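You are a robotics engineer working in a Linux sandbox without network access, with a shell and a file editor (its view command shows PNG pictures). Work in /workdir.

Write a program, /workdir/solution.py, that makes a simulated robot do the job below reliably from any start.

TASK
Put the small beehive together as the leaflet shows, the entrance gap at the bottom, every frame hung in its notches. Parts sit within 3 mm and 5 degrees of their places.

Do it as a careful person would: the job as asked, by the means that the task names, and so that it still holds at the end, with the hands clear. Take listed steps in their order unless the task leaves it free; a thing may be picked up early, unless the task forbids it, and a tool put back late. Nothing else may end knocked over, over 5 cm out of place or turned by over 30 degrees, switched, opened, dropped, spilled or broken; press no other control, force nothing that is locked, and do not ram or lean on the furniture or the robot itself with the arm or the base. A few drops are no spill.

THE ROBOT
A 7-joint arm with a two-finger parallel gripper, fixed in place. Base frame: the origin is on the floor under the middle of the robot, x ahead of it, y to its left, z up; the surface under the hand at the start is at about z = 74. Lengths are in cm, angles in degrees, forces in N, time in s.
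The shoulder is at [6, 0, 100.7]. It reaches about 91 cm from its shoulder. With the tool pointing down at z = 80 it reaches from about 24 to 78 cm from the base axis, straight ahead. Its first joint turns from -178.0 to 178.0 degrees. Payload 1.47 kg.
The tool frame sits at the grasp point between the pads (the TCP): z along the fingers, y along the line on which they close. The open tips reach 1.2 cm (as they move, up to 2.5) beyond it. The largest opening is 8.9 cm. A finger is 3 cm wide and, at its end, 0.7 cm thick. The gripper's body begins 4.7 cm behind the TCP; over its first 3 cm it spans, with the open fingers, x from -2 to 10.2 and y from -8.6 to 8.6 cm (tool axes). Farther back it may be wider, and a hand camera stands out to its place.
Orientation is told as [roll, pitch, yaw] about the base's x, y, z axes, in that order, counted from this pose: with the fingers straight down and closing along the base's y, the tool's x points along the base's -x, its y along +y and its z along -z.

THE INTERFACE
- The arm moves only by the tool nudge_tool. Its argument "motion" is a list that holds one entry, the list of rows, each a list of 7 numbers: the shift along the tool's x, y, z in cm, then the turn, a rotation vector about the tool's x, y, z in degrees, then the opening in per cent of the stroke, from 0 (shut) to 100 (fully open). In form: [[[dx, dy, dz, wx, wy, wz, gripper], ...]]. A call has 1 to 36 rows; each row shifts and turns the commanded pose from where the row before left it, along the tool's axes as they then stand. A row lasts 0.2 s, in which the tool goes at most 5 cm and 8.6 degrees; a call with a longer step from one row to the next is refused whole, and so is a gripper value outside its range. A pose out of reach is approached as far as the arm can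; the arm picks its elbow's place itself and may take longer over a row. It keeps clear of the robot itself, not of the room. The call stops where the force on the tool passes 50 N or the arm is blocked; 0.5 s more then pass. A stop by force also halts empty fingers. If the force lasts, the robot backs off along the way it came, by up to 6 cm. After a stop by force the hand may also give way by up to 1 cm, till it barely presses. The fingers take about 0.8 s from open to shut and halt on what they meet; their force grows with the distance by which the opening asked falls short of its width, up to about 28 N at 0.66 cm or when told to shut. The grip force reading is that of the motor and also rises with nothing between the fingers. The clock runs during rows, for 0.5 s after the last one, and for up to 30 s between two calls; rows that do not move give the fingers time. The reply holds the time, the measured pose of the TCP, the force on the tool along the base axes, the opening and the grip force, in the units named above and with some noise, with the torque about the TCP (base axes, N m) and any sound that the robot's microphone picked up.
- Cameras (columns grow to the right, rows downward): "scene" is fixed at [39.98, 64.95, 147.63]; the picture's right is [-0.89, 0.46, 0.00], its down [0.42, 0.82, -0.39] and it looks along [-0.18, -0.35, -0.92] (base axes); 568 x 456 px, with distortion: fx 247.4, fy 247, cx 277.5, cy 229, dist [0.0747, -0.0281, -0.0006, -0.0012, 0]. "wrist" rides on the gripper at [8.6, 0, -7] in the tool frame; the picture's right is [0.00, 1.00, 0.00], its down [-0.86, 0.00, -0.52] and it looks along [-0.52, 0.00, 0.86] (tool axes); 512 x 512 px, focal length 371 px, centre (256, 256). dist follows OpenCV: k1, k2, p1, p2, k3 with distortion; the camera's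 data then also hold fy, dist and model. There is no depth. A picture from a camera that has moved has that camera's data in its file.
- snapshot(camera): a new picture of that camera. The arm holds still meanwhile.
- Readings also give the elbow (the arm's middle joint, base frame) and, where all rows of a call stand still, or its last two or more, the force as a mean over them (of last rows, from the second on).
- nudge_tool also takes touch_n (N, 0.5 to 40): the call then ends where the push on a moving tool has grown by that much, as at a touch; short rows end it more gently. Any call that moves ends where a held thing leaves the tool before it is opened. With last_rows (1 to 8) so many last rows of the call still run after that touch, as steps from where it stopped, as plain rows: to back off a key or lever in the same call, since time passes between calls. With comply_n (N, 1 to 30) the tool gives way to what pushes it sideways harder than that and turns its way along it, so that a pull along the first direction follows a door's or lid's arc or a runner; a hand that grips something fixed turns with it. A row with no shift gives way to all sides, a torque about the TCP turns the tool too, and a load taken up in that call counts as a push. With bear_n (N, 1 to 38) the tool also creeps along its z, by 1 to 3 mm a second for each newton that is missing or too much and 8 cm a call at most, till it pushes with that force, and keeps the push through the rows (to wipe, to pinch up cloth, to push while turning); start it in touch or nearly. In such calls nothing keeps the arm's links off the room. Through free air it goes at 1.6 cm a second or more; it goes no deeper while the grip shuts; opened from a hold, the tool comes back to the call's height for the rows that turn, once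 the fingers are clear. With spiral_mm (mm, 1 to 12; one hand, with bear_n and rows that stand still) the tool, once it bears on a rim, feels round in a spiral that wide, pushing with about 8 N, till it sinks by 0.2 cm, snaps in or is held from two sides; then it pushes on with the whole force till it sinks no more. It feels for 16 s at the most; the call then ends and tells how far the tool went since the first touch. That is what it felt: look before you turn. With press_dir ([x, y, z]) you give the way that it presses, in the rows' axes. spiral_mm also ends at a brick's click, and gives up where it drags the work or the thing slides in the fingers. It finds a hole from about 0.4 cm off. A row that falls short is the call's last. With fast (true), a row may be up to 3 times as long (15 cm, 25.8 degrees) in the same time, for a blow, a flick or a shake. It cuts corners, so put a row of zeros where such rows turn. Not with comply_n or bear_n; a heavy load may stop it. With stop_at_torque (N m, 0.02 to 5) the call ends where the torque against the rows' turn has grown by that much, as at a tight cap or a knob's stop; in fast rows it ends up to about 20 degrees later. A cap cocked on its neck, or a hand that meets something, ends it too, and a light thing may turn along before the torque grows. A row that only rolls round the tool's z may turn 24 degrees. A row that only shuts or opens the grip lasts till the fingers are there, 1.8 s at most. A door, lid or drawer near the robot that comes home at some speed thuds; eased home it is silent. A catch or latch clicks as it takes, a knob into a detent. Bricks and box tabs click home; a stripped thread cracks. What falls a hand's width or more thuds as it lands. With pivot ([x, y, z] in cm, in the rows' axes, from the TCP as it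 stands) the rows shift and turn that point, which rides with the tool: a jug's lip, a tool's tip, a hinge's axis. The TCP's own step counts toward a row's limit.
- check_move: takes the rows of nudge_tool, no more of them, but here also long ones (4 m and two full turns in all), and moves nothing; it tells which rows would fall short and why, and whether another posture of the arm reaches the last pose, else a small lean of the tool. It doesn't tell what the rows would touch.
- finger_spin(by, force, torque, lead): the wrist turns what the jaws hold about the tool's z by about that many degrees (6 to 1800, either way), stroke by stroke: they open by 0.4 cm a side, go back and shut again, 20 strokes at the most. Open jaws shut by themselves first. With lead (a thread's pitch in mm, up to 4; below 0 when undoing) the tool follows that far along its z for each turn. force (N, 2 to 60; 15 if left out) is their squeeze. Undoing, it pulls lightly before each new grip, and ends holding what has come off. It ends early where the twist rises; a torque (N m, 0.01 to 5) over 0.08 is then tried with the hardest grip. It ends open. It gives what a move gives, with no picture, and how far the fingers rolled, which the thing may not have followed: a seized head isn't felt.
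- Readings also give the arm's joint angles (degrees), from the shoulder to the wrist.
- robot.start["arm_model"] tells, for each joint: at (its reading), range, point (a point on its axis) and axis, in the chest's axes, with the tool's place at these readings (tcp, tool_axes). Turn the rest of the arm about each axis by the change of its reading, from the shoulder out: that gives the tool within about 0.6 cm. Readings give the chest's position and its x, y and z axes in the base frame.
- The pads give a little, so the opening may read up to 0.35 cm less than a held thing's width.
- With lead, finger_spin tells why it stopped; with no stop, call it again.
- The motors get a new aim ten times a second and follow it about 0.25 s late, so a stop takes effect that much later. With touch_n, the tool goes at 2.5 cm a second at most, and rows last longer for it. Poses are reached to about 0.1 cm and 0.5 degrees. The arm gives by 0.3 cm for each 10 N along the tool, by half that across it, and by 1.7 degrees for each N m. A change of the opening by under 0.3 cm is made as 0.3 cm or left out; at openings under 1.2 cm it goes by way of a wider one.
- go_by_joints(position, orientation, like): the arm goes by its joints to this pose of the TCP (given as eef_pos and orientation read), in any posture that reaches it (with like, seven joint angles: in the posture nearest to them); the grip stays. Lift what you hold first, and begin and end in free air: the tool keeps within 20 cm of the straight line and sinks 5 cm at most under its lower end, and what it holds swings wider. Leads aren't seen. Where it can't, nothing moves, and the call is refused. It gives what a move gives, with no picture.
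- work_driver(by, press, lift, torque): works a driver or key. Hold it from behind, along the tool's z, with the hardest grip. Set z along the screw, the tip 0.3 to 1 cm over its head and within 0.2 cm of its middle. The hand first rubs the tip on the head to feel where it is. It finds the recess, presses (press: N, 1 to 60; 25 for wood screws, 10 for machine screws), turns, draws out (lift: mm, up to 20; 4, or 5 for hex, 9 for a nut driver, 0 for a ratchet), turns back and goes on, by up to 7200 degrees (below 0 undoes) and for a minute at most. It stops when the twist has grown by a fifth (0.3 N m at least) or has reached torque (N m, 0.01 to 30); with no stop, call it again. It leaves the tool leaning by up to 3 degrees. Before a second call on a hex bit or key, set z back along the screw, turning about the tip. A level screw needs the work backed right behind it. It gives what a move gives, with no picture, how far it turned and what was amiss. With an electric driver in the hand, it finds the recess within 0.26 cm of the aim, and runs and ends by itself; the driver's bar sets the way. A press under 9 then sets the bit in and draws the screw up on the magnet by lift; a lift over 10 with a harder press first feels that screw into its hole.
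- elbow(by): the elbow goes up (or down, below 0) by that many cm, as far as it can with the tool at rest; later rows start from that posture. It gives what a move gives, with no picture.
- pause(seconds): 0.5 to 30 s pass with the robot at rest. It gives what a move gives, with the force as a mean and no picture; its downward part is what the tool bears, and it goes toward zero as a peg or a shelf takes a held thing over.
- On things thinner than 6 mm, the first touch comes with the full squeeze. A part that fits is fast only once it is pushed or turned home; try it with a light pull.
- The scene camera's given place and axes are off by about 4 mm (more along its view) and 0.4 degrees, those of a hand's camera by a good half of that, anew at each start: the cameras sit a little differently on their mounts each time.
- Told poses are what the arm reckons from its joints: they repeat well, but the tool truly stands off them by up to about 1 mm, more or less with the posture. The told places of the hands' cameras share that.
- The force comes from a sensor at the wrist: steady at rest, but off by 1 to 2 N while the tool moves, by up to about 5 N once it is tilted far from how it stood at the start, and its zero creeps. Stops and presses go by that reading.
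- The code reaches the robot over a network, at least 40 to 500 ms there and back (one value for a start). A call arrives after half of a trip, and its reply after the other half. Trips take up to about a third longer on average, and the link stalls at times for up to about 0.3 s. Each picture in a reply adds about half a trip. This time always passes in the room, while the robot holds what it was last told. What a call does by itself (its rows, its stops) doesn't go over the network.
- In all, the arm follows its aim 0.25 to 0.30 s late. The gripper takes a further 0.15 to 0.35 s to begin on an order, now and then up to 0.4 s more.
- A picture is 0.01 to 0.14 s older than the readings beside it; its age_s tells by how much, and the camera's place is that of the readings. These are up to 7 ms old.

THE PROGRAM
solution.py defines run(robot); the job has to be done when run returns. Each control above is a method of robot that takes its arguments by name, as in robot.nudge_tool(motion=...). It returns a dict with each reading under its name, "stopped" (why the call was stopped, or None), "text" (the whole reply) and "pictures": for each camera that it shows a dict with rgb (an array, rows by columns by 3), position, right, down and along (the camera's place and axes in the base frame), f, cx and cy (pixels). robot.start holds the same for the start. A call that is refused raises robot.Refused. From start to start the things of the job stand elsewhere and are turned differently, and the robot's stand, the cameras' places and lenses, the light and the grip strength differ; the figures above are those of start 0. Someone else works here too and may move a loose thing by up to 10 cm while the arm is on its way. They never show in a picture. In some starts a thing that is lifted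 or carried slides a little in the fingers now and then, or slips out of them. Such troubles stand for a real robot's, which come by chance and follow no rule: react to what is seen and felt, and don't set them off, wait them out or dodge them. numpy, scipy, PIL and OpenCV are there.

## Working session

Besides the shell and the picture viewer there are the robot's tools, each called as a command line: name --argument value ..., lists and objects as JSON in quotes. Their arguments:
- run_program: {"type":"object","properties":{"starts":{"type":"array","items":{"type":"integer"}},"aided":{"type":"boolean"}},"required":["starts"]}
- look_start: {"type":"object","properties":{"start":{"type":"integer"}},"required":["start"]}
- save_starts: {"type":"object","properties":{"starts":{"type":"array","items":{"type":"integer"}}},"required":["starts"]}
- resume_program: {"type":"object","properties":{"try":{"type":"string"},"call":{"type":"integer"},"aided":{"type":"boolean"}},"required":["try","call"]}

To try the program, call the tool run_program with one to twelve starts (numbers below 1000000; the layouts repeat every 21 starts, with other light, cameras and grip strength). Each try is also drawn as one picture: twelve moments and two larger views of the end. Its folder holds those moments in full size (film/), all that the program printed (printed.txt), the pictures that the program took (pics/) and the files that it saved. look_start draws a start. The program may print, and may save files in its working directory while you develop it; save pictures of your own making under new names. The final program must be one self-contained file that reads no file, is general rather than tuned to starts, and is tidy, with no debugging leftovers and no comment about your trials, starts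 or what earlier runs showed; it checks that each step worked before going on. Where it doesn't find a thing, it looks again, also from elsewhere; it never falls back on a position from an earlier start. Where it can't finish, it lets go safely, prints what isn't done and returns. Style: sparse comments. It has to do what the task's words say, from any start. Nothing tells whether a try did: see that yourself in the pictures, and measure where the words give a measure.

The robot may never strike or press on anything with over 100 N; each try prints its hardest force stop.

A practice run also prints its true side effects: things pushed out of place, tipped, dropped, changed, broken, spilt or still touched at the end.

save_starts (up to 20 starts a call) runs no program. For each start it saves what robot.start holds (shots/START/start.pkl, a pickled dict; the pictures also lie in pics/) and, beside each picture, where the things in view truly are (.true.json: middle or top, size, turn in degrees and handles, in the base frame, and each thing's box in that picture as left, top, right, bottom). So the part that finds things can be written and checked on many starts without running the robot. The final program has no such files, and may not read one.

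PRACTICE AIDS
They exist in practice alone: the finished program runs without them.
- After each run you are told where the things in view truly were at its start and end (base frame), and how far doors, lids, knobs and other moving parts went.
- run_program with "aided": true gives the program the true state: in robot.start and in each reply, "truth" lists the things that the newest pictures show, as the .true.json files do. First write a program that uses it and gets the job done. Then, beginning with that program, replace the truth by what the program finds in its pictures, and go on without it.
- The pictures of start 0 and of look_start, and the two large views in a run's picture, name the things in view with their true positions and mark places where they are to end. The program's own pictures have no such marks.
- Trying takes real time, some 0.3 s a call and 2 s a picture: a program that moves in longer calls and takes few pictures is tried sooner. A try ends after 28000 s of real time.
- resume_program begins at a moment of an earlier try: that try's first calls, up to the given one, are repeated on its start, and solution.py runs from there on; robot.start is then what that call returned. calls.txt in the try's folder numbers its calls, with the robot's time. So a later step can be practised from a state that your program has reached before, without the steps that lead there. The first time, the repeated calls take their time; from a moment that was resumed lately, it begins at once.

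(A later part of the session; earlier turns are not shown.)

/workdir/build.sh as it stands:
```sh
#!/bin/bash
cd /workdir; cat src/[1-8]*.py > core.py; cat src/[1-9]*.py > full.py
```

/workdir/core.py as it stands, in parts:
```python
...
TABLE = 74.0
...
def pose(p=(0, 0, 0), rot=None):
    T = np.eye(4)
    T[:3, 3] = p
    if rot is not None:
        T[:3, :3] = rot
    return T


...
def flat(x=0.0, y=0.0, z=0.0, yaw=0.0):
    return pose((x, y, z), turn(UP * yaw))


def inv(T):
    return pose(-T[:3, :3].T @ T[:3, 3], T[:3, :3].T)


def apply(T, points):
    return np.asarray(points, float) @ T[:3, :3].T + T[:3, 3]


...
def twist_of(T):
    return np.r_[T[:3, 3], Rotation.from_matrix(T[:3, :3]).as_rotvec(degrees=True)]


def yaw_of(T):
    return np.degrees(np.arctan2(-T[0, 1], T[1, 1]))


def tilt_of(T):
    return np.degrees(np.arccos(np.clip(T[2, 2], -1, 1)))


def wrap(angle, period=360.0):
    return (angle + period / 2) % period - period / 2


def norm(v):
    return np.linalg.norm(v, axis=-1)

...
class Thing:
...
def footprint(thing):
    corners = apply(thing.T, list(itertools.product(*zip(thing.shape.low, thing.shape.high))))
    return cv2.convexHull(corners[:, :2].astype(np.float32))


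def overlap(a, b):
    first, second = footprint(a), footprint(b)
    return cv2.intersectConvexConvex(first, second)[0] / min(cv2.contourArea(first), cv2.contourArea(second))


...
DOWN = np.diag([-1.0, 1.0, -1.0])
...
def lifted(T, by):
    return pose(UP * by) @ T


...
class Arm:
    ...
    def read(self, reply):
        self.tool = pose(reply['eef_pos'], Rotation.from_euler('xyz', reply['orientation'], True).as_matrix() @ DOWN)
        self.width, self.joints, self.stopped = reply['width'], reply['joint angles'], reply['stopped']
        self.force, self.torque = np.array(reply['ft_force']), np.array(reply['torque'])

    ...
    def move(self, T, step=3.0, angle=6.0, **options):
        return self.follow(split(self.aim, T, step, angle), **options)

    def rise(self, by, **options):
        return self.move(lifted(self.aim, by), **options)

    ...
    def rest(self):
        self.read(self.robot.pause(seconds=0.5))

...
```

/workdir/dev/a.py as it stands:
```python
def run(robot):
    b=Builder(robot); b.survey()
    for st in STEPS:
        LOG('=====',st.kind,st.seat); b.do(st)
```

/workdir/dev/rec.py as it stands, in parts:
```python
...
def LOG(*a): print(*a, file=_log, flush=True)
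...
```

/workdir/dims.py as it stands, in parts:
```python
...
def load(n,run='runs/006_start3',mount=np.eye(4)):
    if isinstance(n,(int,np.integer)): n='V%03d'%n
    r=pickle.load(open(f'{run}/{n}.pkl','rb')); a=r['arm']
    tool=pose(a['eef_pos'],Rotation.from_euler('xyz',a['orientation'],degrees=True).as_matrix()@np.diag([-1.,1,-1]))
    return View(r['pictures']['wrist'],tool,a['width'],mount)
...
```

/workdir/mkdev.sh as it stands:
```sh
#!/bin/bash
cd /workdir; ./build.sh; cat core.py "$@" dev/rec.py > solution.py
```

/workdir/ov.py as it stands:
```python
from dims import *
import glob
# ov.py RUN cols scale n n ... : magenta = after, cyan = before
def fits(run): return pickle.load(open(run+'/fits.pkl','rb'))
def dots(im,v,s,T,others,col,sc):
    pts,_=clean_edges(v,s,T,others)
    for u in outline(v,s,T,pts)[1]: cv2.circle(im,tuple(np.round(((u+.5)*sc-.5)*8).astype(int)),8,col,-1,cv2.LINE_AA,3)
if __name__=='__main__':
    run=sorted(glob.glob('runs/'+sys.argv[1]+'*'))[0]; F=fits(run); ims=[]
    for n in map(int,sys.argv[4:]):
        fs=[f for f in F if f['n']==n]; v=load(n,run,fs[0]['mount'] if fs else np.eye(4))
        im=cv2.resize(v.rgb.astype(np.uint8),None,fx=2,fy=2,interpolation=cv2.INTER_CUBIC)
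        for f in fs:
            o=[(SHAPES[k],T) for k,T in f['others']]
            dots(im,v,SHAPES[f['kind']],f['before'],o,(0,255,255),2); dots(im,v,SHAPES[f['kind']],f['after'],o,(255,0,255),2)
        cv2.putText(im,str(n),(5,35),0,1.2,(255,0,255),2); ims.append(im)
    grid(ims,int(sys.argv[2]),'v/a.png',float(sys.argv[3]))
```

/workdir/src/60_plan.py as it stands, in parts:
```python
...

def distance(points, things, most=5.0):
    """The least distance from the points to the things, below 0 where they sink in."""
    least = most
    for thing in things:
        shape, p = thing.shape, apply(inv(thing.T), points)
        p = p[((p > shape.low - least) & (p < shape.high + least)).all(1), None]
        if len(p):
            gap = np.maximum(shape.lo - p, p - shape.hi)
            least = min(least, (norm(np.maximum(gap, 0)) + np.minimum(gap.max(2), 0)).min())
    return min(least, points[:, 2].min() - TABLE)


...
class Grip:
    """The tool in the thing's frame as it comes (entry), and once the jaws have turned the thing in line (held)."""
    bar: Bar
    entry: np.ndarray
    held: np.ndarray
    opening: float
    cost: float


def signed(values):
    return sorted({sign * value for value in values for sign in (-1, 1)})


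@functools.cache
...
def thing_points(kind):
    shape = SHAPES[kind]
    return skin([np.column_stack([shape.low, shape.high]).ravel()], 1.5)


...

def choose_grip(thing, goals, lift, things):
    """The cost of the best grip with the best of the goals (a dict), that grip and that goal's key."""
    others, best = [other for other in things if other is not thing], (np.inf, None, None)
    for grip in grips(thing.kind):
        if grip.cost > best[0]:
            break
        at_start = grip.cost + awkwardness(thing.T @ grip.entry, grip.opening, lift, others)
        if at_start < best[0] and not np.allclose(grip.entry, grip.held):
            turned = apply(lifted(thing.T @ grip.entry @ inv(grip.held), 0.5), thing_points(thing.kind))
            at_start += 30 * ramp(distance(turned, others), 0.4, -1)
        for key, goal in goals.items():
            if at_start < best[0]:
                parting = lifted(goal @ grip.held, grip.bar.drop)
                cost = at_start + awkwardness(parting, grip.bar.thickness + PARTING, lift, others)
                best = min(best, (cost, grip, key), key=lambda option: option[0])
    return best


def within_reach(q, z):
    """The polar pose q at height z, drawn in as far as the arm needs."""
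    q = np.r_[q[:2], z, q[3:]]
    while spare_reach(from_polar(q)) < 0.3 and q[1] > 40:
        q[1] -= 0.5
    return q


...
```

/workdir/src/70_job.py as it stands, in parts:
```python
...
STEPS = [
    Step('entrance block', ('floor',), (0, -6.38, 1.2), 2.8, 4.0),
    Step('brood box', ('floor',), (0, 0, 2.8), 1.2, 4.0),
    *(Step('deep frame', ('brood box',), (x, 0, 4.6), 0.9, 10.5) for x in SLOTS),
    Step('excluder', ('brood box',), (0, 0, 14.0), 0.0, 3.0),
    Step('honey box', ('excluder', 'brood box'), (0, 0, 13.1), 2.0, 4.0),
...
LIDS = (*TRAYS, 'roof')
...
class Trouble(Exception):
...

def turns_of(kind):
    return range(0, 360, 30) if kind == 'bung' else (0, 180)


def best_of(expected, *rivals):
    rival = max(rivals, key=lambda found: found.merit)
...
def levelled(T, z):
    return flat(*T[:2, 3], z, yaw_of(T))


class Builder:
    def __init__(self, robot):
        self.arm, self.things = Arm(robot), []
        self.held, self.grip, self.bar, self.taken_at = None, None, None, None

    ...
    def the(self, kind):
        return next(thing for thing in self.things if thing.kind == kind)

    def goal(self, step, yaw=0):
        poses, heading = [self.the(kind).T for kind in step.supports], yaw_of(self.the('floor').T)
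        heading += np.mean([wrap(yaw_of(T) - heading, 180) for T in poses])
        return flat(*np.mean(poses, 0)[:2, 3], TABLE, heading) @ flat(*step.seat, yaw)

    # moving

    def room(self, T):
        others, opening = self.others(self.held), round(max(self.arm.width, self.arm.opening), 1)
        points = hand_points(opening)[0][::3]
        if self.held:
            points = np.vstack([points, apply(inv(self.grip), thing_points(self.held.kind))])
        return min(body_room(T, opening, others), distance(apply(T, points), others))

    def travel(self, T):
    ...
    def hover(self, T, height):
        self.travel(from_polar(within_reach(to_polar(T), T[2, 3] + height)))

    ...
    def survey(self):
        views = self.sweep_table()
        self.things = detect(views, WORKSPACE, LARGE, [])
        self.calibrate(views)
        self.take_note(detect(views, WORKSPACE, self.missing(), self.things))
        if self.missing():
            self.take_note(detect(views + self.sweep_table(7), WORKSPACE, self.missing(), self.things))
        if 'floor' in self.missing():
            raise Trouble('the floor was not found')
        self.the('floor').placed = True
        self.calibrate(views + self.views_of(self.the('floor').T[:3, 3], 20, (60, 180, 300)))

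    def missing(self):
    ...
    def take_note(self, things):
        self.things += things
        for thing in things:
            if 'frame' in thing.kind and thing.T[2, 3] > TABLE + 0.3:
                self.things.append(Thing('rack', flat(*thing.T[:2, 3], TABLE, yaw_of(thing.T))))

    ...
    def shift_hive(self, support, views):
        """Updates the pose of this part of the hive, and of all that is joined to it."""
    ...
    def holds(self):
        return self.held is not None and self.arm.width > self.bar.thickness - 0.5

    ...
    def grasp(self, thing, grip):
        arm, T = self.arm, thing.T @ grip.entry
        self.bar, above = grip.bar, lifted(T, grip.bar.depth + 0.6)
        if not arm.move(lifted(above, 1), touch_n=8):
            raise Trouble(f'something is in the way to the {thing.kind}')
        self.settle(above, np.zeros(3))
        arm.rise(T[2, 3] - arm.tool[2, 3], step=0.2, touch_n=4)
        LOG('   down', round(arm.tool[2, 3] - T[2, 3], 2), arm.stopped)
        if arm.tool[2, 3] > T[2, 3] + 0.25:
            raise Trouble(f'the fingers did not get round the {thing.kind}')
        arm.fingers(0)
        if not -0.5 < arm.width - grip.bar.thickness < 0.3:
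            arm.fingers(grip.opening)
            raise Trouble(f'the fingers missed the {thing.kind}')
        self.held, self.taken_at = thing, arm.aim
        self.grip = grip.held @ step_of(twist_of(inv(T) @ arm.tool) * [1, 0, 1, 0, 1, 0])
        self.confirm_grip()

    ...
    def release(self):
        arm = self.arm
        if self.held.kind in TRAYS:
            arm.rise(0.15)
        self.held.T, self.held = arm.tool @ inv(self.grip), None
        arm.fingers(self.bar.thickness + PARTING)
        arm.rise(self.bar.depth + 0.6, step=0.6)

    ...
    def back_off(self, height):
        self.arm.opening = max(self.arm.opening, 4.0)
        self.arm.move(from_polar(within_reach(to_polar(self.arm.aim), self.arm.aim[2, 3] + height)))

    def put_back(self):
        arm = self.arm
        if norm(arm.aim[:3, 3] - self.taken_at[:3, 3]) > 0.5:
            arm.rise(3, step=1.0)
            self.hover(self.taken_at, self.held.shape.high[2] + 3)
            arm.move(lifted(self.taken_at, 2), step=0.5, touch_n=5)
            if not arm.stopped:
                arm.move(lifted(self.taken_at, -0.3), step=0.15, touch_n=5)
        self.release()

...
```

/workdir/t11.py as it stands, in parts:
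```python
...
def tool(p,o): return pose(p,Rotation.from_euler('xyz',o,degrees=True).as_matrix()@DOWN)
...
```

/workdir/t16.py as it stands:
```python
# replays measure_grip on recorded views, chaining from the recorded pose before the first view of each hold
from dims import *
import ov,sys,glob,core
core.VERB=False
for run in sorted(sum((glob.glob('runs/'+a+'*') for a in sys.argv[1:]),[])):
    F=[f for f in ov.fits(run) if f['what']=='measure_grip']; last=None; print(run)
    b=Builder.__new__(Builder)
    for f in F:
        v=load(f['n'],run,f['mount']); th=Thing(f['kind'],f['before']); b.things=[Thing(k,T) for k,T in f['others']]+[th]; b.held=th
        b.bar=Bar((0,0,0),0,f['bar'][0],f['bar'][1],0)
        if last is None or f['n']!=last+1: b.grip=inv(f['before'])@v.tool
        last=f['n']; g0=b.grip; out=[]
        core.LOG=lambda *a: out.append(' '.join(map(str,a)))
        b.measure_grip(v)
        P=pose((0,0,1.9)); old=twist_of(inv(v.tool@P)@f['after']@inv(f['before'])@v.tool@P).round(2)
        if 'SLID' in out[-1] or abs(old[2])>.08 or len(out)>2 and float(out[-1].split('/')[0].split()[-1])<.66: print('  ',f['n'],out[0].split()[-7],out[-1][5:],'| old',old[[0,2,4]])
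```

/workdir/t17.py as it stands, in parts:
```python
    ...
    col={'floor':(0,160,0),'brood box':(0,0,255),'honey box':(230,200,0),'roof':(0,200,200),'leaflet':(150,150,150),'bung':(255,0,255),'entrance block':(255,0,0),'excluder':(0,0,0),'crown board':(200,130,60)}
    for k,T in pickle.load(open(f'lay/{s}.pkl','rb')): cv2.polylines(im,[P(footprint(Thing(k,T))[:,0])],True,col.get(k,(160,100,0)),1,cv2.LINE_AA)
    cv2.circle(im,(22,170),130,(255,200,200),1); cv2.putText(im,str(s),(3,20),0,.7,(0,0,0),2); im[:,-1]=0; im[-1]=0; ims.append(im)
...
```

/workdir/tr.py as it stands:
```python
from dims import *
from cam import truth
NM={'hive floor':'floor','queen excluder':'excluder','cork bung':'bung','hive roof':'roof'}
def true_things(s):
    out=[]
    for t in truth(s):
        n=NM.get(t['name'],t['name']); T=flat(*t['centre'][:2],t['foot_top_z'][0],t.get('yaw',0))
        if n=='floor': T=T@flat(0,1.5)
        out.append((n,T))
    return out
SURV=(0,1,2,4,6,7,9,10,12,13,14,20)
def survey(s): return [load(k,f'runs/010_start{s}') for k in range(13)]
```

View /workdir/v/a.png

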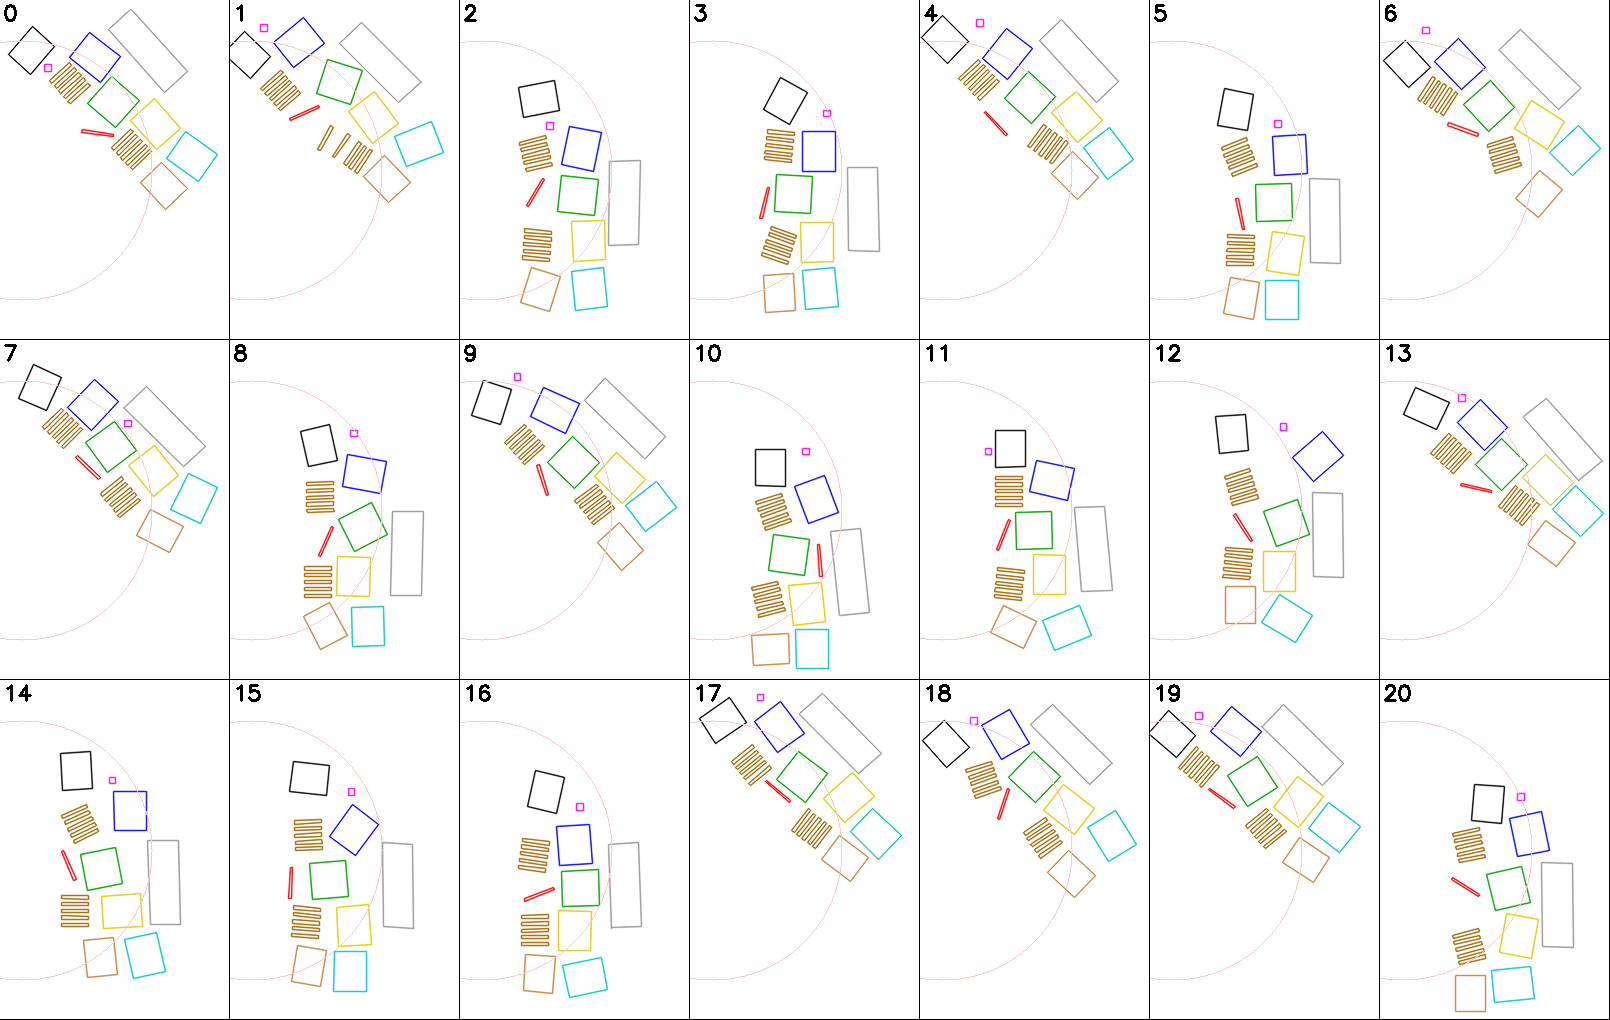

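```bash
cd /workdir; python - <<'E'
def sub(path,a,b,cnt=1):
    s=open(path).read(); assert a in s,(path,a); open(path,'w').write(s.replace(a,b,cnt))
J='src/70_job.py'; P='src/60_plan.py'
sub(P,"""    opening: float
    cost: float

""","""    opening: float
    cost: float

    @property
    def firm(self):
        return tilt_of(self.held @ pose(rot=DOWN)) < 25 and self.bar.cost < 5

""")
sub(P,"""def within_reach(q, z):""","""def free_spots(thing, table, things):
    \"\"\"Poses for the thing within the table's outline and clear of the things, the nearest first.\"\"\"
    points = thing_points(thing.kind)[::3]
    places = itertools.product(*(np.arange(low, high, 3.0) for low, high in zip(table.min(0), table.max(0))))
    for place in sorted(places, key=lambda place: norm(place - thing.T[:2, 3])):
        for yaw in (0, 30, -30, 90):
            spot = Thing(thing.kind, flat(*place, TABLE, yaw_of(thing.T) + yaw))
            if (all(cv2.pointPolygonTest(table, corner.tolist(), False) > 0 for corner in footprint(spot)[:, 0])
                    and all(overlap(spot, other) == 0 for other in things)
                    and distance(apply(spot.T, points), things, table=False) > 2.5):
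                yield spot


def within_reach(q, z):""")
sub(P,"def distance(points, things, most=5.0):","def distance(points, things, most=5.0, table=True):")
sub(P,"    return min(least, points[:, 2].min() - TABLE)","    return min(least, points[:, 2].min() - TABLE) if table else least")
sub(J,"self.held, self.grip, self.bar, self.taken_at = None, None, None, None","self.table = self.held = self.grip = self.bar = self.taken_at = None")
sub(J,"""        poses, heading = [self.the(kind).T for kind in step.supports], yaw_of(self.the('floor').T)
        heading +=""","""        floor = self.the('floor').T
        poses = [thing.T for thing in self.things if thing.placed and thing.kind in step.supports] or [floor]
        heading = yaw_of(floor)
        heading +=""")
sub(J,"""    # moving
""","""    def goals(self, step):
        return {yaw: self.goal(step, yaw) for yaw in (range(0, 360, 30) if step.kind == 'bung' else (0, 180))}

    def loose(self, kind):
        return [thing for thing in self.things if thing.kind == kind and not thing.placed]

    def scene_at(self, step):
        \"\"\"The things that will stand about when this step comes, apart from those of its kind.\"\"\"
        earlier = STEPS[:STEPS.index(step)]
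        gone = [other.kind for other in (*earlier, step)]
        return ([thing for thing in self.things if thing.kind not in gone]
                + [Thing(other.kind, self.goal(other), True) for other in earlier])

    # moving
""")
sub(J,"""def turns_of(kind):
    return range(0, 360, 30) if kind == 'bung' else (0, 180)


""","")
sub(J,"""        self.the('floor').placed = True
""","""        self.the('floor').placed = True
        self.table = cv2.convexHull(np.vstack([footprint(thing) for thing in self.others(*self.loose('leaflet'))]))[:, 0]
""")
sub(J,"self.held, self.taken_at = thing, arm.aim","self.held, self.taken_at = thing, (arm.aim, thing.T)")
s=open(J).read()
s=s[:s.index("    def put_back(self):")]+'''    def put_down(self, tool, T):
        """Sets the held thing down at T, with the tool at this pose."""
        arm, thing = self.arm, self.held
        if norm(arm.aim[:3, 3] - tool[:3, 3]) > 0.5:
            self.hover(tool, 4.5)
            if arm.move(lifted(tool, 1.5), step=0.5, touch_n=5):
                arm.move(lifted(tool, -0.4), step=0.15, touch_n=5)
        self.release()
        thing.T = T

    def move_aside(self, thing, step):
        """Moves the thing to a spot where it can be gripped well for this step, if there is one."""
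        later, goals = self.scene_at(step), self.goals(step)
        spots = itertools.islice(free_spots(thing, self.table, self.others(thing) + later), 400)
        spots = (spot.T for spot in spots if choose_grip(spot, goals, step.lift, later, 3.0)[1])
        spots = dict(enumerate(itertools.islice(spots, 8)))
        LOG('aside', thing.kind, len(spots))
        if choose_grip(thing, spots, 4.5, self.things)[1]:
            grip, choice = self.approach(thing, spots, 4.5)
            self.grasp(thing, grip)
            self.lift(4.5)
            self.view()
            self.put_down(spots[choice] @ self.grip, spots[choice])

    def make_room(self, step):
        """Moves aside what the hand couldn't get at well once the box of this step is on."""
        for later in {other.kind: other for other in STEPS[:STEPS.index(step):-1]}.values():
            scene, goals = self.scene_at(later), self.goals(later)
            for thing in self.loose(later.kind):
                now = choose_grip(thing, goals, later.lift, [other for other in scene if not other.placed])[0]
                if choose_grip(thing, goals, later.lift, scene)[0] > now + 5:
                    self.attempt(self.move_aside, thing, later)

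    def recover(self):
        """Gets the hand empty and clear again."""
        arm = self.arm
        arm.rest()
        if self.holds():
            self.put_down(*self.taken_at)
        elif self.held:
            LOG('DROPPED', self.held.kind, arm.tool[:3, 3].round(1))
            self.held.T, self.held = levelled(arm.tool @ inv(self.grip), TABLE), None
        arm.rise(4, step=1.0)

    def attempt(self, action, *arguments):
        for _ in range(6):
            try:
                action(*arguments)
                return True
            except Trouble as trouble:
                LOG('TROUBLE', trouble)
                self.recover()
        return False

    def fit_in(self, thing, step):
        miss = twist_of(inv(self.goal(step)) @ thing.T @ flat(yaw=180 * round(yaw_of(inv(self.goal(step)) @ thing.T) / 180)))
        near = norm(miss[:2]) < 1.5 and abs(miss[5]) < 10 and miss[2] < step.fit + 0.7
        lift = step.fit + 0.9 - miss[2] if near else step.lift
        grip = choose_grip(thing, self.goals(step), lift, self.things)[1]
        if not near and not (grip and grip.firm):
            self.move_aside(thing, step)
        goals = self.goals(step)
        if near:
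            goals = dict([min(goals.items(), key=lambda pair: abs(yaw_of(inv(pair[1]) @ thing.T)))])
        grip, yaw = self.approach(thing, goals, lift)
        self.grasp(thing, grip)
        self.lift(lift)
        self.seat(step, yaw, [] if near else [self.bring(step, yaw)])
        self.check(step, thing, yaw)
        thing.placed = True

    def do(self, step):
        if step.kind in LIDS:
            self.look_at_hive(step)
        if step.kind.endswith('box'):
            self.make_room(step)
        if not self.loose(step.kind):
            raise Trouble(f'no {step.kind} was found')
        thing = min(self.loose(step.kind), key=lambda thing: choose_grip(thing, self.goals(step), step.lift, self.things)[0])
        if not self.attempt(self.fit_in, thing, step):
            raise Trouble(f'the {step.kind} could not be put in its place')

    def look_at_hive(self, step):
        if self.the(step.supports[0]).kind.endswith('box'):
            self.back_off(10)
            self.shift_hive(self.the(step.supports[0]), [self.view()])


'''
open(J,'w').write(s)
sub(P,'''def choose_grip(thing, goals, lift, things):
    """The cost of the best grip with the best of the goals (a dict), that grip and that goal's key."""
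    others, best = [other for other in things if other is not thing], (np.inf, None, None)''','''def choose_grip(thing, goals, lift, things, most=np.inf):
    """The cost of the best grip with the best of the goals (a dict), that grip and that goal's key."""
    others, best = [other for other in things if other is not thing], (most, None, None)''')
E
./build.sh; cat > t9.py <<'E'
from tr import *
import time,core
class B(Builder):
    def __init__(s): s.held=None
    def approach(s,thing,goals,lift):
        c,g,k=choose_grip(thing,goals,lift,s.things); s.last=(c,g); s.goalT=goals[k] if g else None
        if g is None: raise Trouble('none')
        return g,k
    def grasp(s,t,g): s.held=t; s.grip=g.held
    def lift(s,b): pass
    def view(s): pass
    def recover(s): pass
    def look_at_hive(s,st): pass
    def bring(s,*a): pass
    def check(s,*a): pass
    def tag(s):
        c,r=s.last; lean=round(tilt_of(r.held@pose(rot=DOWN))); return '%.0f%s%s'%(c,'L%d'%lean if lean else '','S' if r.bar.cost>5 else '')
    def put_down(s,tool,T): out.append('[%s %s d%.0f y%.0f]'%(s.held.kind[:4],s.tag(),norm(T[:2,3]-s.held.T[:2,3]),wrap(yaw_of(T)-yaw_of(s.held.T)))); s.held.T=T; s.held=None
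    def seat(s,st,yaw,v): out.append(s.tag()); s.held.T=s.goalT; s.held=None
for s in range(21):
    th=[Thing(k,T) for k,T in pickle.load(open(f'lay/{s}.pkl','rb'))]
    b=B(); b.things=[]; b.take_note(th); b.the('floor').placed=True
    b.table=cv2.convexHull(np.vstack([footprint(thing) for thing in b.others(*b.loose('leaflet'))]))[:,0]
    out=[]; t0=time.time()
    try:
        for st in STEPS: b.do(st)
    except Trouble as e: out.append(str(e))
    print(s,'%.0fs'%(time.time()-t0),' '.join(out))
E
python t9.py
```

```text
0 5s 1 1 3 2 2 2 1 1 2 3 2 2 0 4L10 1 2 [roof 8L45 d93 y90] 1
1 6s 2 1 3 2 0 2 1 1 1 2 1 2 3 1 1 2 [roof 6L45 d13 y0] 2L15
2 5s 2 0 3 3 1 3 1 0 0 3 3 3 3 1 0 0 [roof 5L30 d7 y30] 2L15
3 4s 1 1 3 2 2 2 1 1 1 3 2 0 2 1 1 0 [roof 5L30 d7 y30] 3L15
4 5s 1 1 3 2 0 2 1 1 1 3 2L10 2 2 1 1 2L15 [roof 9L45 d12 y90] 3L15
5 4s 1 1 2 2 2 2 1 1 1 3 2 2 2 1 1 0 [roof 8L45 d10 y30] 3L15
6 5s 1 [shal 2 d22 y-30] 1 2 0 2 2 1 1 1 1 2 0 2 1 1 1 [roof 9L45 d13 y-30] 3L15
7 7s 1 [bung 6L15 d29 y0] 1 3 2 0 2 1 1 1 3 2 0 2 2L10 1 3L15 [roof 11L45 d13 y-30] 3L15
8 5s 1 0 3 2 2 2 1 1 1 3 2 3 3 1 0 0 [roof 7L45 d8 y30] 2L15
9 5s 1 [shal 3 d15 y90] 1 3 2 2 2 1 1 1 1 2 2 2 1 1 0 [roof 7L45 d64 y0] 1
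10 6s 4 [deep 2 d30 y0] 1 1 2 2 3 1 0 0 3 3 1 3 2 0 0 [roof 10L45 d11 y30] 2L15
11 5s 1 1 3 2 0 2 1 1 1 3 2 2 2 1 1 0 [roof 11L45 d13 y-30] 3L15
12 4s 1 3 3 2 0 2 1 1 1 3 2 2 2 1 1 0 [roof 4L30 d6 y0] 2L15
13 6s 1 [shal 3 d20 y90] 1 3 2 0 2 1 1 1 1 2 2 1 5L10 1 0 [roof 13L45 d83 y30] 1
14 6s 7L15 [shal 2 d36 y-30] 1 3 2 0 2 1 1 1 3 2 2L10 2 2L10 1 0 [roof 6L30 d10 y30] 2L15
15 7s 4L15 [shal 3 d41 y90] [shal 0 d52 y0] 0 3 2 1 3 1 1 0 1 1 2 3 1 0 0 [roof 4L30 d6 y30] 2L15
16 6s 2 1 4 4 4 4 3L10 0 0 3 3 1 3 1 0 0 [roof 9L30 d9 y-30] 2L15
17 5s 1 1 2 2 0 3 1 1 2 3 2 2L10 3 1 1 [bung 4L30 d5 y0] 2L15 [roof 8L30 d8 y30] 3L15
18 5s 4L15 1 3 2 2 2 1 1 1 3 2 2 3 1 1 0 [roof 11L45 d14 y90] 3L15
19 5s 1 [shal 2 d18 y90] 1 3 2 2 2 1 1 1 2 2 2 2 1 1 0 [roof 7L30 d10 y30] 3L15
20 5s 0 1 3 2 2 2 1 1 1 3 3 1 3 1 6 0 [roof 11L45 d19 y-30] 3L15
```

```bash
cd /workdir; python - <<'E'
def sub(path,a,b,cnt=1):
    s=open(path).read(); assert a in s,(path,a); open(path,'w').write(s.replace(a,b,cnt))
P='src/60_plan.py'
sub(P,"""    for place in sorted(places, key=lambda place: norm(place - thing.T[:2, 3])):
""","""    places = [place for place in places if cv2.pointPolygonTest(table, place, True) > 4]
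    for place in sorted(places, key=lambda place: norm(place - thing.T[:2, 3])):
""")
sub(P,"""            if (all(cv2.pointPolygonTest(table, corner.tolist(), False) > 0 for corner in footprint(spot)[:, 0])
                    and all(overlap(spot, other) == 0 for other in things)
""","""            if (all(overlap(spot, other) == 0 for other in things)
""")
E
./build.sh; python t9.py | sed -E 's/ [0-9]+( [0-9]+)+ / . /g'
```

```text
0 6s . 4L10 . [roof 8L45 d18 y30] 3L15
1 7s . [roof 6L45 d11 y0] 2L15
2 5s . [roof 5L30 d6 y30] 2L15
3 5s . [roof 5L30 d6 y30] 3L15
4 6s . 2L10 . 2L15 [roof 9L45 d17 y30] 3L15
5 5s . [roof 8L45 d11 y30] 3L15
6 5s 1 [shal 2 d22 y-30] . [roof 9L45 d13 y-30] 3L15
7 8s 1 [bung 6L15 d29 y0] . 2L10 1 3L15 [roof 11L45 d13 y-30] 3L15
8 5s . [roof 7L45 d10 y30] 2L15
9 7s 1 [shal 2 d56 y30] . [roof 8L45 d20 y-30] 3L15
10 6s 4 [deep 2 d30 y0] . [roof 10L45 d12 y30] 3L15
11 6s . [roof 11L45 d13 y-30] 3L15
12 4s . [roof 4L30 d6 y0] 2L15
13 7s 1 [shal 2 d21 y30] . 5L10 . [roof 11L45 d24 y30] 2L15
14 7s 7L15 [shal 2 d36 y-30] . 2L10 2 2L10 . [roof 6L30 d9 y30] 2L15
15 7s 4L15 [shal 2 d55 y0] [shal 1 d62 y90] . [roof 4L30 d4 y30] 3L15
16 6s . 3L10 . [roof 9L30 d8 y-30] 3L15
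17 6s . 2L10 . [bung 4L30 d5 y0] 2L15 [roof 8L30 d11 y30] 3L15
18 6s 4L15 . [roof 11L45 d14 y90] 3L15
19 6s 1 [shal 2 d18 y90] . [roof 7L30 d9 y30] 3L15
20 6s . [roof 11L45 d19 y-30] 3L15
```

```bash
cd /workdir; ./mkdev.sh dev/a.py; python -c "import ast;ast.parse(open('solution.py').read())"; rm -rf runs/01[2-7]_*/pics runs/018_*/pics; df -h /workdir | tail -1
```

```text
/dev/vda        252G  3.0G   79G   4% /
```

run_program --starts '[0,1,4,7,9,10,13,15]'

```text
start 0: the program ran to its end; ended at 936 s after 591 calls; force stops 0; side effects: none; picture: runs/021_start0/film.png
truly, at the start (base frame, cm): hive floor middle [51.4, 34.1, 76.0], turned -41.0 degrees; entrance block middle [43.6, 18.7, 75.4], turned -8.0 degrees; brood box middle [42.3, 56.6, 79.6], turned -38.0 degrees; deep frame middle [25.1, 48.7, 79.2], turned -48.0 degrees; deep frame middle [27.4, 46.2, 79.2], turned -48.0 degrees; deep frame middle [29.7, 43.7, 79.2], turned -48.0 degrees; deep frame middle [31.9, 41.1, 79.2], turned -48.0 degrees; deep frame middle [34.2, 38.6, 79.2], turned -48.0 degrees; queen excluder middle [10.4, 59.9, 74.5], turned 49.0 degrees; honey box middle [73.0, 23.5, 78.2], turned -48.0 degrees; shallow frame middle [55.9, 15.4, 77.4], turned -46.0 degrees; shallow frame middle [58.2, 12.9, 77.4], turned -46.0 degrees; shallow frame middle [60.6, 10.5, 77.4], turned -46.0 degrees; shallow frame middle [62.9, 8.0, 77.4], turned -46.0 degrees; shallow frame middle [65.2, 5.5, 77.4], turned -46.0 degrees; crown board middle [76.7, -7.6, 74.5], turned 134.0 degrees
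truly, at the end (base frame, cm): hive floor middle [51.5, 34.3, 76.0], turned -40.0 degrees; brood box middle [52.5, 35.5, 82.4], turned -40.0 degrees; honey box middle [52.5, 35.5, 91.3], turned -40.0 degrees; hive roof middle [52.5, 35.5, 97.7], turned -40.0 degrees; leaflet middle [70.4, 61.6, 87.3], turned -48.0 degrees; frame holder middle [29.7, 43.7, 75.1], turned -48.0 degrees

start 1: the program ran to its end; ended at 1076 s after 616 calls; force stops 0; side effects: none; picture: runs/021_start1/film.png
truly, at the start (base frame, cm): hive floor middle [49.3, 44.3, 76.0], turned 161.0 degrees; entrance block middle [31.8, 28.6, 75.4], turned 24.0 degrees; brood box middle [29.0, 63.9, 79.6], turned 38.0 degrees; deep frame middle [15.5, 45.1, 79.2], turned -49.0 degrees; deep frame middle [17.7, 42.5, 79.2], turned -49.0 degrees; deep frame middle [19.9, 39.9, 79.2], turned -49.0 degrees; deep frame middle [22.2, 37.4, 79.2], turned -49.0 degrees; deep frame middle [24.4, 34.8, 79.2], turned -49.0 degrees; queen excluder middle [3.3, 57.9, 74.5], turned -43.0 degrees; honey box middle [66.5, 26.5, 78.2], turned -53.0 degrees; shallow frame middle [50.3, 12.3, 77.4], turned -35.0 degrees; shallow frame middle [42.3, 16.1, 76.8], turned -28.0 degrees; shallow frame middle [55.9, 8.4, 77.4], turned -35.0 degrees; shallow frame middle [58.7, 6.5, 77.4], turned -35.0 degrees; shallow frame middle [61.5, 4.6, 77.4], turned -35.0 degrees; crown board middle [73.1, -4.4, 74.5], turned 134.0 degrees
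truly, at the end (base frame, cm): hive floor middle [49.4, 44.2, 76.0], turned 162.0 degrees; brood box middle [48.9, 42.7, 82.4], turned -18.0 degrees; honey box middle [48.9, 42.7, 91.3], turned -18.0 degrees; hive roof middle [48.9, 42.8, 97.7], turned 162.0 degrees; leaflet middle [71.2, 55.6, 87.3], turned -46.0 degrees

start 4: the program ran to its end; ended at 1077 s after 638 calls; force stops 0; side effects: none; picture: runs/021_start4/film.png
truly, at the start (base frame, cm): hive floor middle [49.8, 36.5, 76.0], turned -42.0 degrees; entrance block middle [32.7, 23.5, 75.4], turned -47.0 degrees; brood box middle [38.4, 58.4, 79.6], turned -129.0 degrees; deep frame middle [19.6, 50.2, 79.2], turned -47.0 degrees; deep frame middle [21.9, 47.8, 79.2], turned -47.0 degrees; deep frame middle [24.3, 45.3, 79.2], turned -47.0 degrees; deep frame middle [26.6, 42.8, 79.2], turned -47.0 degrees; deep frame middle [28.9, 40.3, 79.2], turned -47.0 degrees; queen excluder middle [7.4, 65.5, 74.5], turned -44.0 degrees; honey box middle [73.2, 26.8, 78.2], turned -49.0 degrees; shallow frame middle [53.4, 17.2, 77.4], turned -36.0 degrees; shallow frame middle [56.1, 15.2, 77.4], turned -36.0 degrees; shallow frame middle [58.9, 13.2, 77.4], turned -36.0 degrees; shallow frame middle [61.6, 11.2, 77.4], turned -36.0 degrees; shallow frame middle [64.4, 9.2, 77.4], turned -36.0 degrees; crown board middle [72.5, -2.5, 74.5], turned -45.0 degrees
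truly, at the end (base frame, cm): brood box middle [50.9, 37.8, 82.4], turned 138.0 degrees; honey box middle [50.9, 37.8, 91.3], turned -42.0 degrees; hive roof middle [50.9, 37.9, 97.7], turned -42.0 degrees; leaflet middle [76.0, 56.2, 87.3], turned -47.0 degrees

start 7: the program ran to its end; ended at 1058 s after 635 calls; force stops 0; side effects: none; picture: runs/021_start7/film.png
truly, at the start (base frame, cm): hive floor middle [50.4, 32.1, 76.0], turned -53.0 degrees; entrance block middle [38.8, 21.7, 75.4], turned -44.0 degrees; brood box middle [41.3, 53.1, 79.6], turned -134.0 degrees; deep frame middle [21.3, 46.1, 79.2], turned -46.0 degrees; deep frame middle [23.7, 43.6, 79.2], turned -46.0 degrees; deep frame middle [26.1, 41.2, 79.2], turned -46.0 degrees; deep frame middle [28.5, 38.8, 79.2], turned -46.0 degrees; deep frame middle [30.8, 36.4, 79.2], turned -46.0 degrees; queen excluder middle [14.7, 61.5, 74.5], turned -114.0 degrees; honey box middle [71.7, 20.1, 78.2], turned -51.0 degrees; shallow frame middle [50.9, 12.1, 77.4], turned -51.0 degrees; shallow frame middle [53.0, 9.4, 77.4], turned -51.0 degrees; shallow frame middle [55.1, 6.8, 77.4], turned -51.0 degrees; shallow frame middle [57.3, 4.1, 77.4], turned -51.0 degrees; shallow frame middle [59.4, 1.5, 77.4], turned -51.0 degrees; crown board middle [74.9, -10.0, 74.5], turned -27.0 degrees
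truly, at the end (base frame, cm): hive floor middle [50.5, 32.1, 76.0], turned -53.0 degrees; brood box middle [51.7, 33.1, 82.4], turned 127.0 degrees; honey box middle [51.7, 33.1, 91.3], turned -53.0 degrees; crown board middle [51.7, 33.2, 96.1], turned -53.0 degrees; cork bung middle [51.6, 33.2, 96.6], turned 6.0 degrees; hive roof middle [97.4, 10.6, 77.0], turned -146.0 degrees
Traceback (most recent call last):
  File "solution.py", line 1393, in run
    try: _run(_Rec(robot))
         ~~~~^^^^^^^^^^^^^
  File "solution.py", line 1368, in run
    LOG('=====',st.kind,st.seat); b.do(st)
                                  ~~~~^^^^
  File "solution.py", line 1357, in do
    raise Trouble(f'the {step.kind} could not be put in its place')
<run_path>.Trouble: the roof could not be put in its place

start 9: the program ran to its end; ended at 1127 s after 662 calls; force stops 0; side effects: none; picture: runs/021_start9/film.png
truly, at the start (base frame, cm): hive floor middle [51.6, 24.0, 76.0], turned -44.0 degrees; entrance block middle [36.2, 15.2, 75.4], turned 107.0 degrees; brood box middle [42.2, 50.1, 79.6], turned -25.0 degrees; deep frame middle [22.6, 38.1, 79.2], turned -48.0 degrees; deep frame middle [24.9, 35.6, 79.2], turned -48.0 degrees; deep frame middle [27.2, 33.0, 79.2], turned -48.0 degrees; deep frame middle [29.5, 30.5, 79.2], turned -48.0 degrees; deep frame middle [31.7, 28.0, 79.2], turned -48.0 degrees; queen excluder middle [10.7, 53.8, 74.5], turned 72.0 degrees; honey box middle [74.7, 16.2, 78.2], turned -44.0 degrees; shallow frame middle [58.1, 8.3, 77.4], turned -53.0 degrees; shallow frame middle [60.2, 5.6, 77.4], turned -53.0 degrees; shallow frame middle [62.2, 2.9, 77.4], turned -53.0 degrees; shallow frame middle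 [64.2, 0.2, 77.4], turned -53.0 degrees; shallow frame middle [66.3, -2.6, 77.4], turned -53.0 degrees; crown board middle [75.0, -18.1, 74.5], turned 131.0 degrees
truly, at the end (base frame, cm): hive floor middle [51.6, 24.0, 76.0], turned -44.0 degrees; brood box middle [52.5, 25.1, 82.4], turned -44.0 degrees; honey box middle [52.5, 25.1, 91.3], turned -44.0 degrees; hive roof middle [52.6, 25.1, 97.7], turned -44.0 degrees

start 10: the program ran to its end; ended at 1263 s after 642 calls; force stops 0; side effects: none; picture: runs/021_start10/film.png
truly, at the start (base frame, cm): hive floor middle [44.3, -22.3, 76.0], turned -8.0 degrees; entrance block middle [59.7, -25.0, 75.4], turned -85.0 degrees; brood box middle [58.0, 5.6, 79.6], turned 110.0 degrees; deep frame middle [34.3, 5.8, 79.2], turned -71.0 degrees; deep frame middle [35.4, 2.5, 79.2], turned -71.0 degrees; deep frame middle [36.5, -0.7, 79.2], turned -71.0 degrees; deep frame middle [37.6, -3.9, 79.2], turned -71.0 degrees; deep frame middle [38.7, -7.1, 79.2], turned -71.0 degrees; queen excluder middle [35.1, 21.4, 74.5], turned 90.0 degrees; honey box middle [53.4, -46.5, 78.2], turned -83.0 degrees; shallow frame middle [32.4, -37.7, 77.4], turned -76.0 degrees; shallow frame middle [33.1, -41.0, 77.4], turned -76.0 degrees; shallow frame middle [33.9, -44.3, 77.4], turned -76.0 degrees; shallow frame middle [34.7, -47.6, 77.4], turned -76.0 degrees; shallow frame middle [35.5, -50.9, 77.4], turned -76.0 degrees; crown board middle [35.1, -69.6, 74.5], turned -177.0 degrees
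truly, at the end (base frame, cm): hive floor middle [44.4, -22.2, 76.0], turned -8.0 degrees; brood box middle [44.5, -20.7, 82.4], turned 172.0 degrees; honey box middle [44.4, -20.7, 91.3], turned -8.0 degrees; hive roof middle [44.4, -20.7, 97.7], turned -8.0 degrees; frame holder middle [36.5, -0.7, 75.1], turned -71.0 degrees

start 13: the program ran to its end; ended at 1050 s after 678 calls; force stops 0; side effects: none; picture: runs/021_start13/film.png
truly, at the start (base frame, cm): hive floor middle [55.5, 23.0, 76.0], turned -45.0 degrees; entrance block middle [42.9, 11.1, 75.4], turned -13.0 degrees; brood box middle [45.9, 42.8, 79.6], turned 135.0 degrees; deep frame middle [25.2, 33.1, 79.2], turned -42.0 degrees; deep frame middle [27.7, 30.8, 79.2], turned -42.0 degrees; deep frame middle [30.2, 28.5, 79.2], turned -42.0 degrees; deep frame middle [32.8, 26.2, 79.2], turned -42.0 degrees; deep frame middle [35.3, 23.9, 79.2], turned -42.0 degrees; queen excluder middle [17.9, 51.0, 74.5], turned 156.0 degrees; honey box middle [78.7, 15.2, 78.2], turned -45.0 degrees; shallow frame middle [58.9, 6.8, 77.4], turned -38.0 degrees; shallow frame middle [61.5, 4.7, 77.4], turned -38.0 degrees; shallow frame middle [64.2, 2.6, 77.4], turned -38.0 degrees; shallow frame middle [66.9, 0.5, 77.4], turned -38.0 degrees; shallow frame middle [69.5, -1.6, 77.4], turned -38.0 degrees; crown board middle [80.4, -16.5, 74.5], turned -37.0 degrees
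truly, at the end (base frame, cm): hive floor middle [55.6, 23.1, 76.0], turned -45.0 degrees; brood box middle [56.6, 24.1, 82.4], turned -45.0 degrees; honey box middle [56.5, 24.2, 91.3], turned -45.0 degrees; hive roof middle [56.5, 24.2, 97.7], turned -45.0 degrees; frame holder middle [64.2, 2.6, 75.1], turned -38.0 degrees

start 15: the program ran to its end; ended at 1136 s after 773 calls; force stops 0; side effects: none; picture: runs/021_start15/film.png
truly, at the start (base frame, cm): hive floor middle [44.4, -14.8, 76.0], turned -175.0 degrees; entrance block middle [25.3, -16.4, 75.4], turned -93.0 degrees; brood box middle [56.9, 10.1, 79.6], turned 54.0 degrees; deep frame middle [33.7, 14.4, 79.2], turned -87.0 degrees; deep frame middle [33.8, 11.0, 79.2], turned -87.0 degrees; deep frame middle [34.0, 7.6, 79.2], turned -87.0 degrees; deep frame middle [34.2, 4.2, 79.2], turned -87.0 degrees; deep frame middle [34.3, 0.8, 79.2], turned -87.0 degrees; queen excluder middle [34.6, 36.0, 74.5], turned -7.0 degrees; honey box middle [56.8, -37.6, 78.2], turned -86.0 degrees; shallow frame middle [33.5, -29.2, 77.4], turned -95.0 degrees; shallow frame middle [33.2, -32.6, 77.4], turned -95.0 degrees; shallow frame middle [32.9, -36.0, 77.4], turned -95.0 degrees; shallow frame middle [32.7, -39.4, 77.4], turned -95.0 degrees; shallow frame middle [32.4, -42.8, 77.4], turned -95.0 degrees; crown board middle [34.4, -57.9, 74.5], turned -99.0 degrees
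truly, at the end (base frame, cm): hive floor middle [44.4, -14.9, 76.0], turned -175.0 degrees; entrance block middle [44.0, -10.0, 76.5], turned -174.0 degrees; brood box middle [44.6, -16.4, 82.4], turned 6.0 degrees; deep frame middle [44.6, -16.4, 83.2], turned -174.0 degrees; deep frame middle [47.6, -16.1, 83.2], turned -174.0 degrees; deep frame middle [50.6, -15.8, 83.2], turned -174.0 degrees; deep frame middle [38.7, -17.0, 83.2], turned -174.0 degrees; deep frame middle [41.6, -16.7, 83.2], turned -174.0 degrees; queen excluder middle [41.4, -15.6, 88.5], turned 20.0 degrees; honey box middle [56.5, -37.6, 78.2], turned -85.0 degrees; shallow frame middle [32.9, 22.6, 76.8], turned -94.0 degrees; shallow frame middle [33.2, -32.6, 77.4], turned -95.0 degrees; shallow frame middle [32.9, -36.0, 77.4], turned -95.0 degrees; shallow frame middle [32.7, -39.4, 77.4], turned -95.0 degrees; shallow frame middle [32.4, -42.8, 77.4], turned -95.0 degrees; crown board middle [34.4, -57.9, 74.5], turned -99.0 degrees
Traceback (most recent call last):
  File "solution.py", line 1393, in run
    try: _run(_Rec(robot))
         ~~~~^^^^^^^^^^^^^
  File "solution.py", line 1368, in run
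    LOG('=====',st.kind,st.seat); b.do(st)
                                  ~~~~^^^^
  File "solution.py", line 1357, in do
    raise Trouble(f'the {step.kind} could not be put in its place')
<run_path>.Trouble: the honey box could not be put in its place
```

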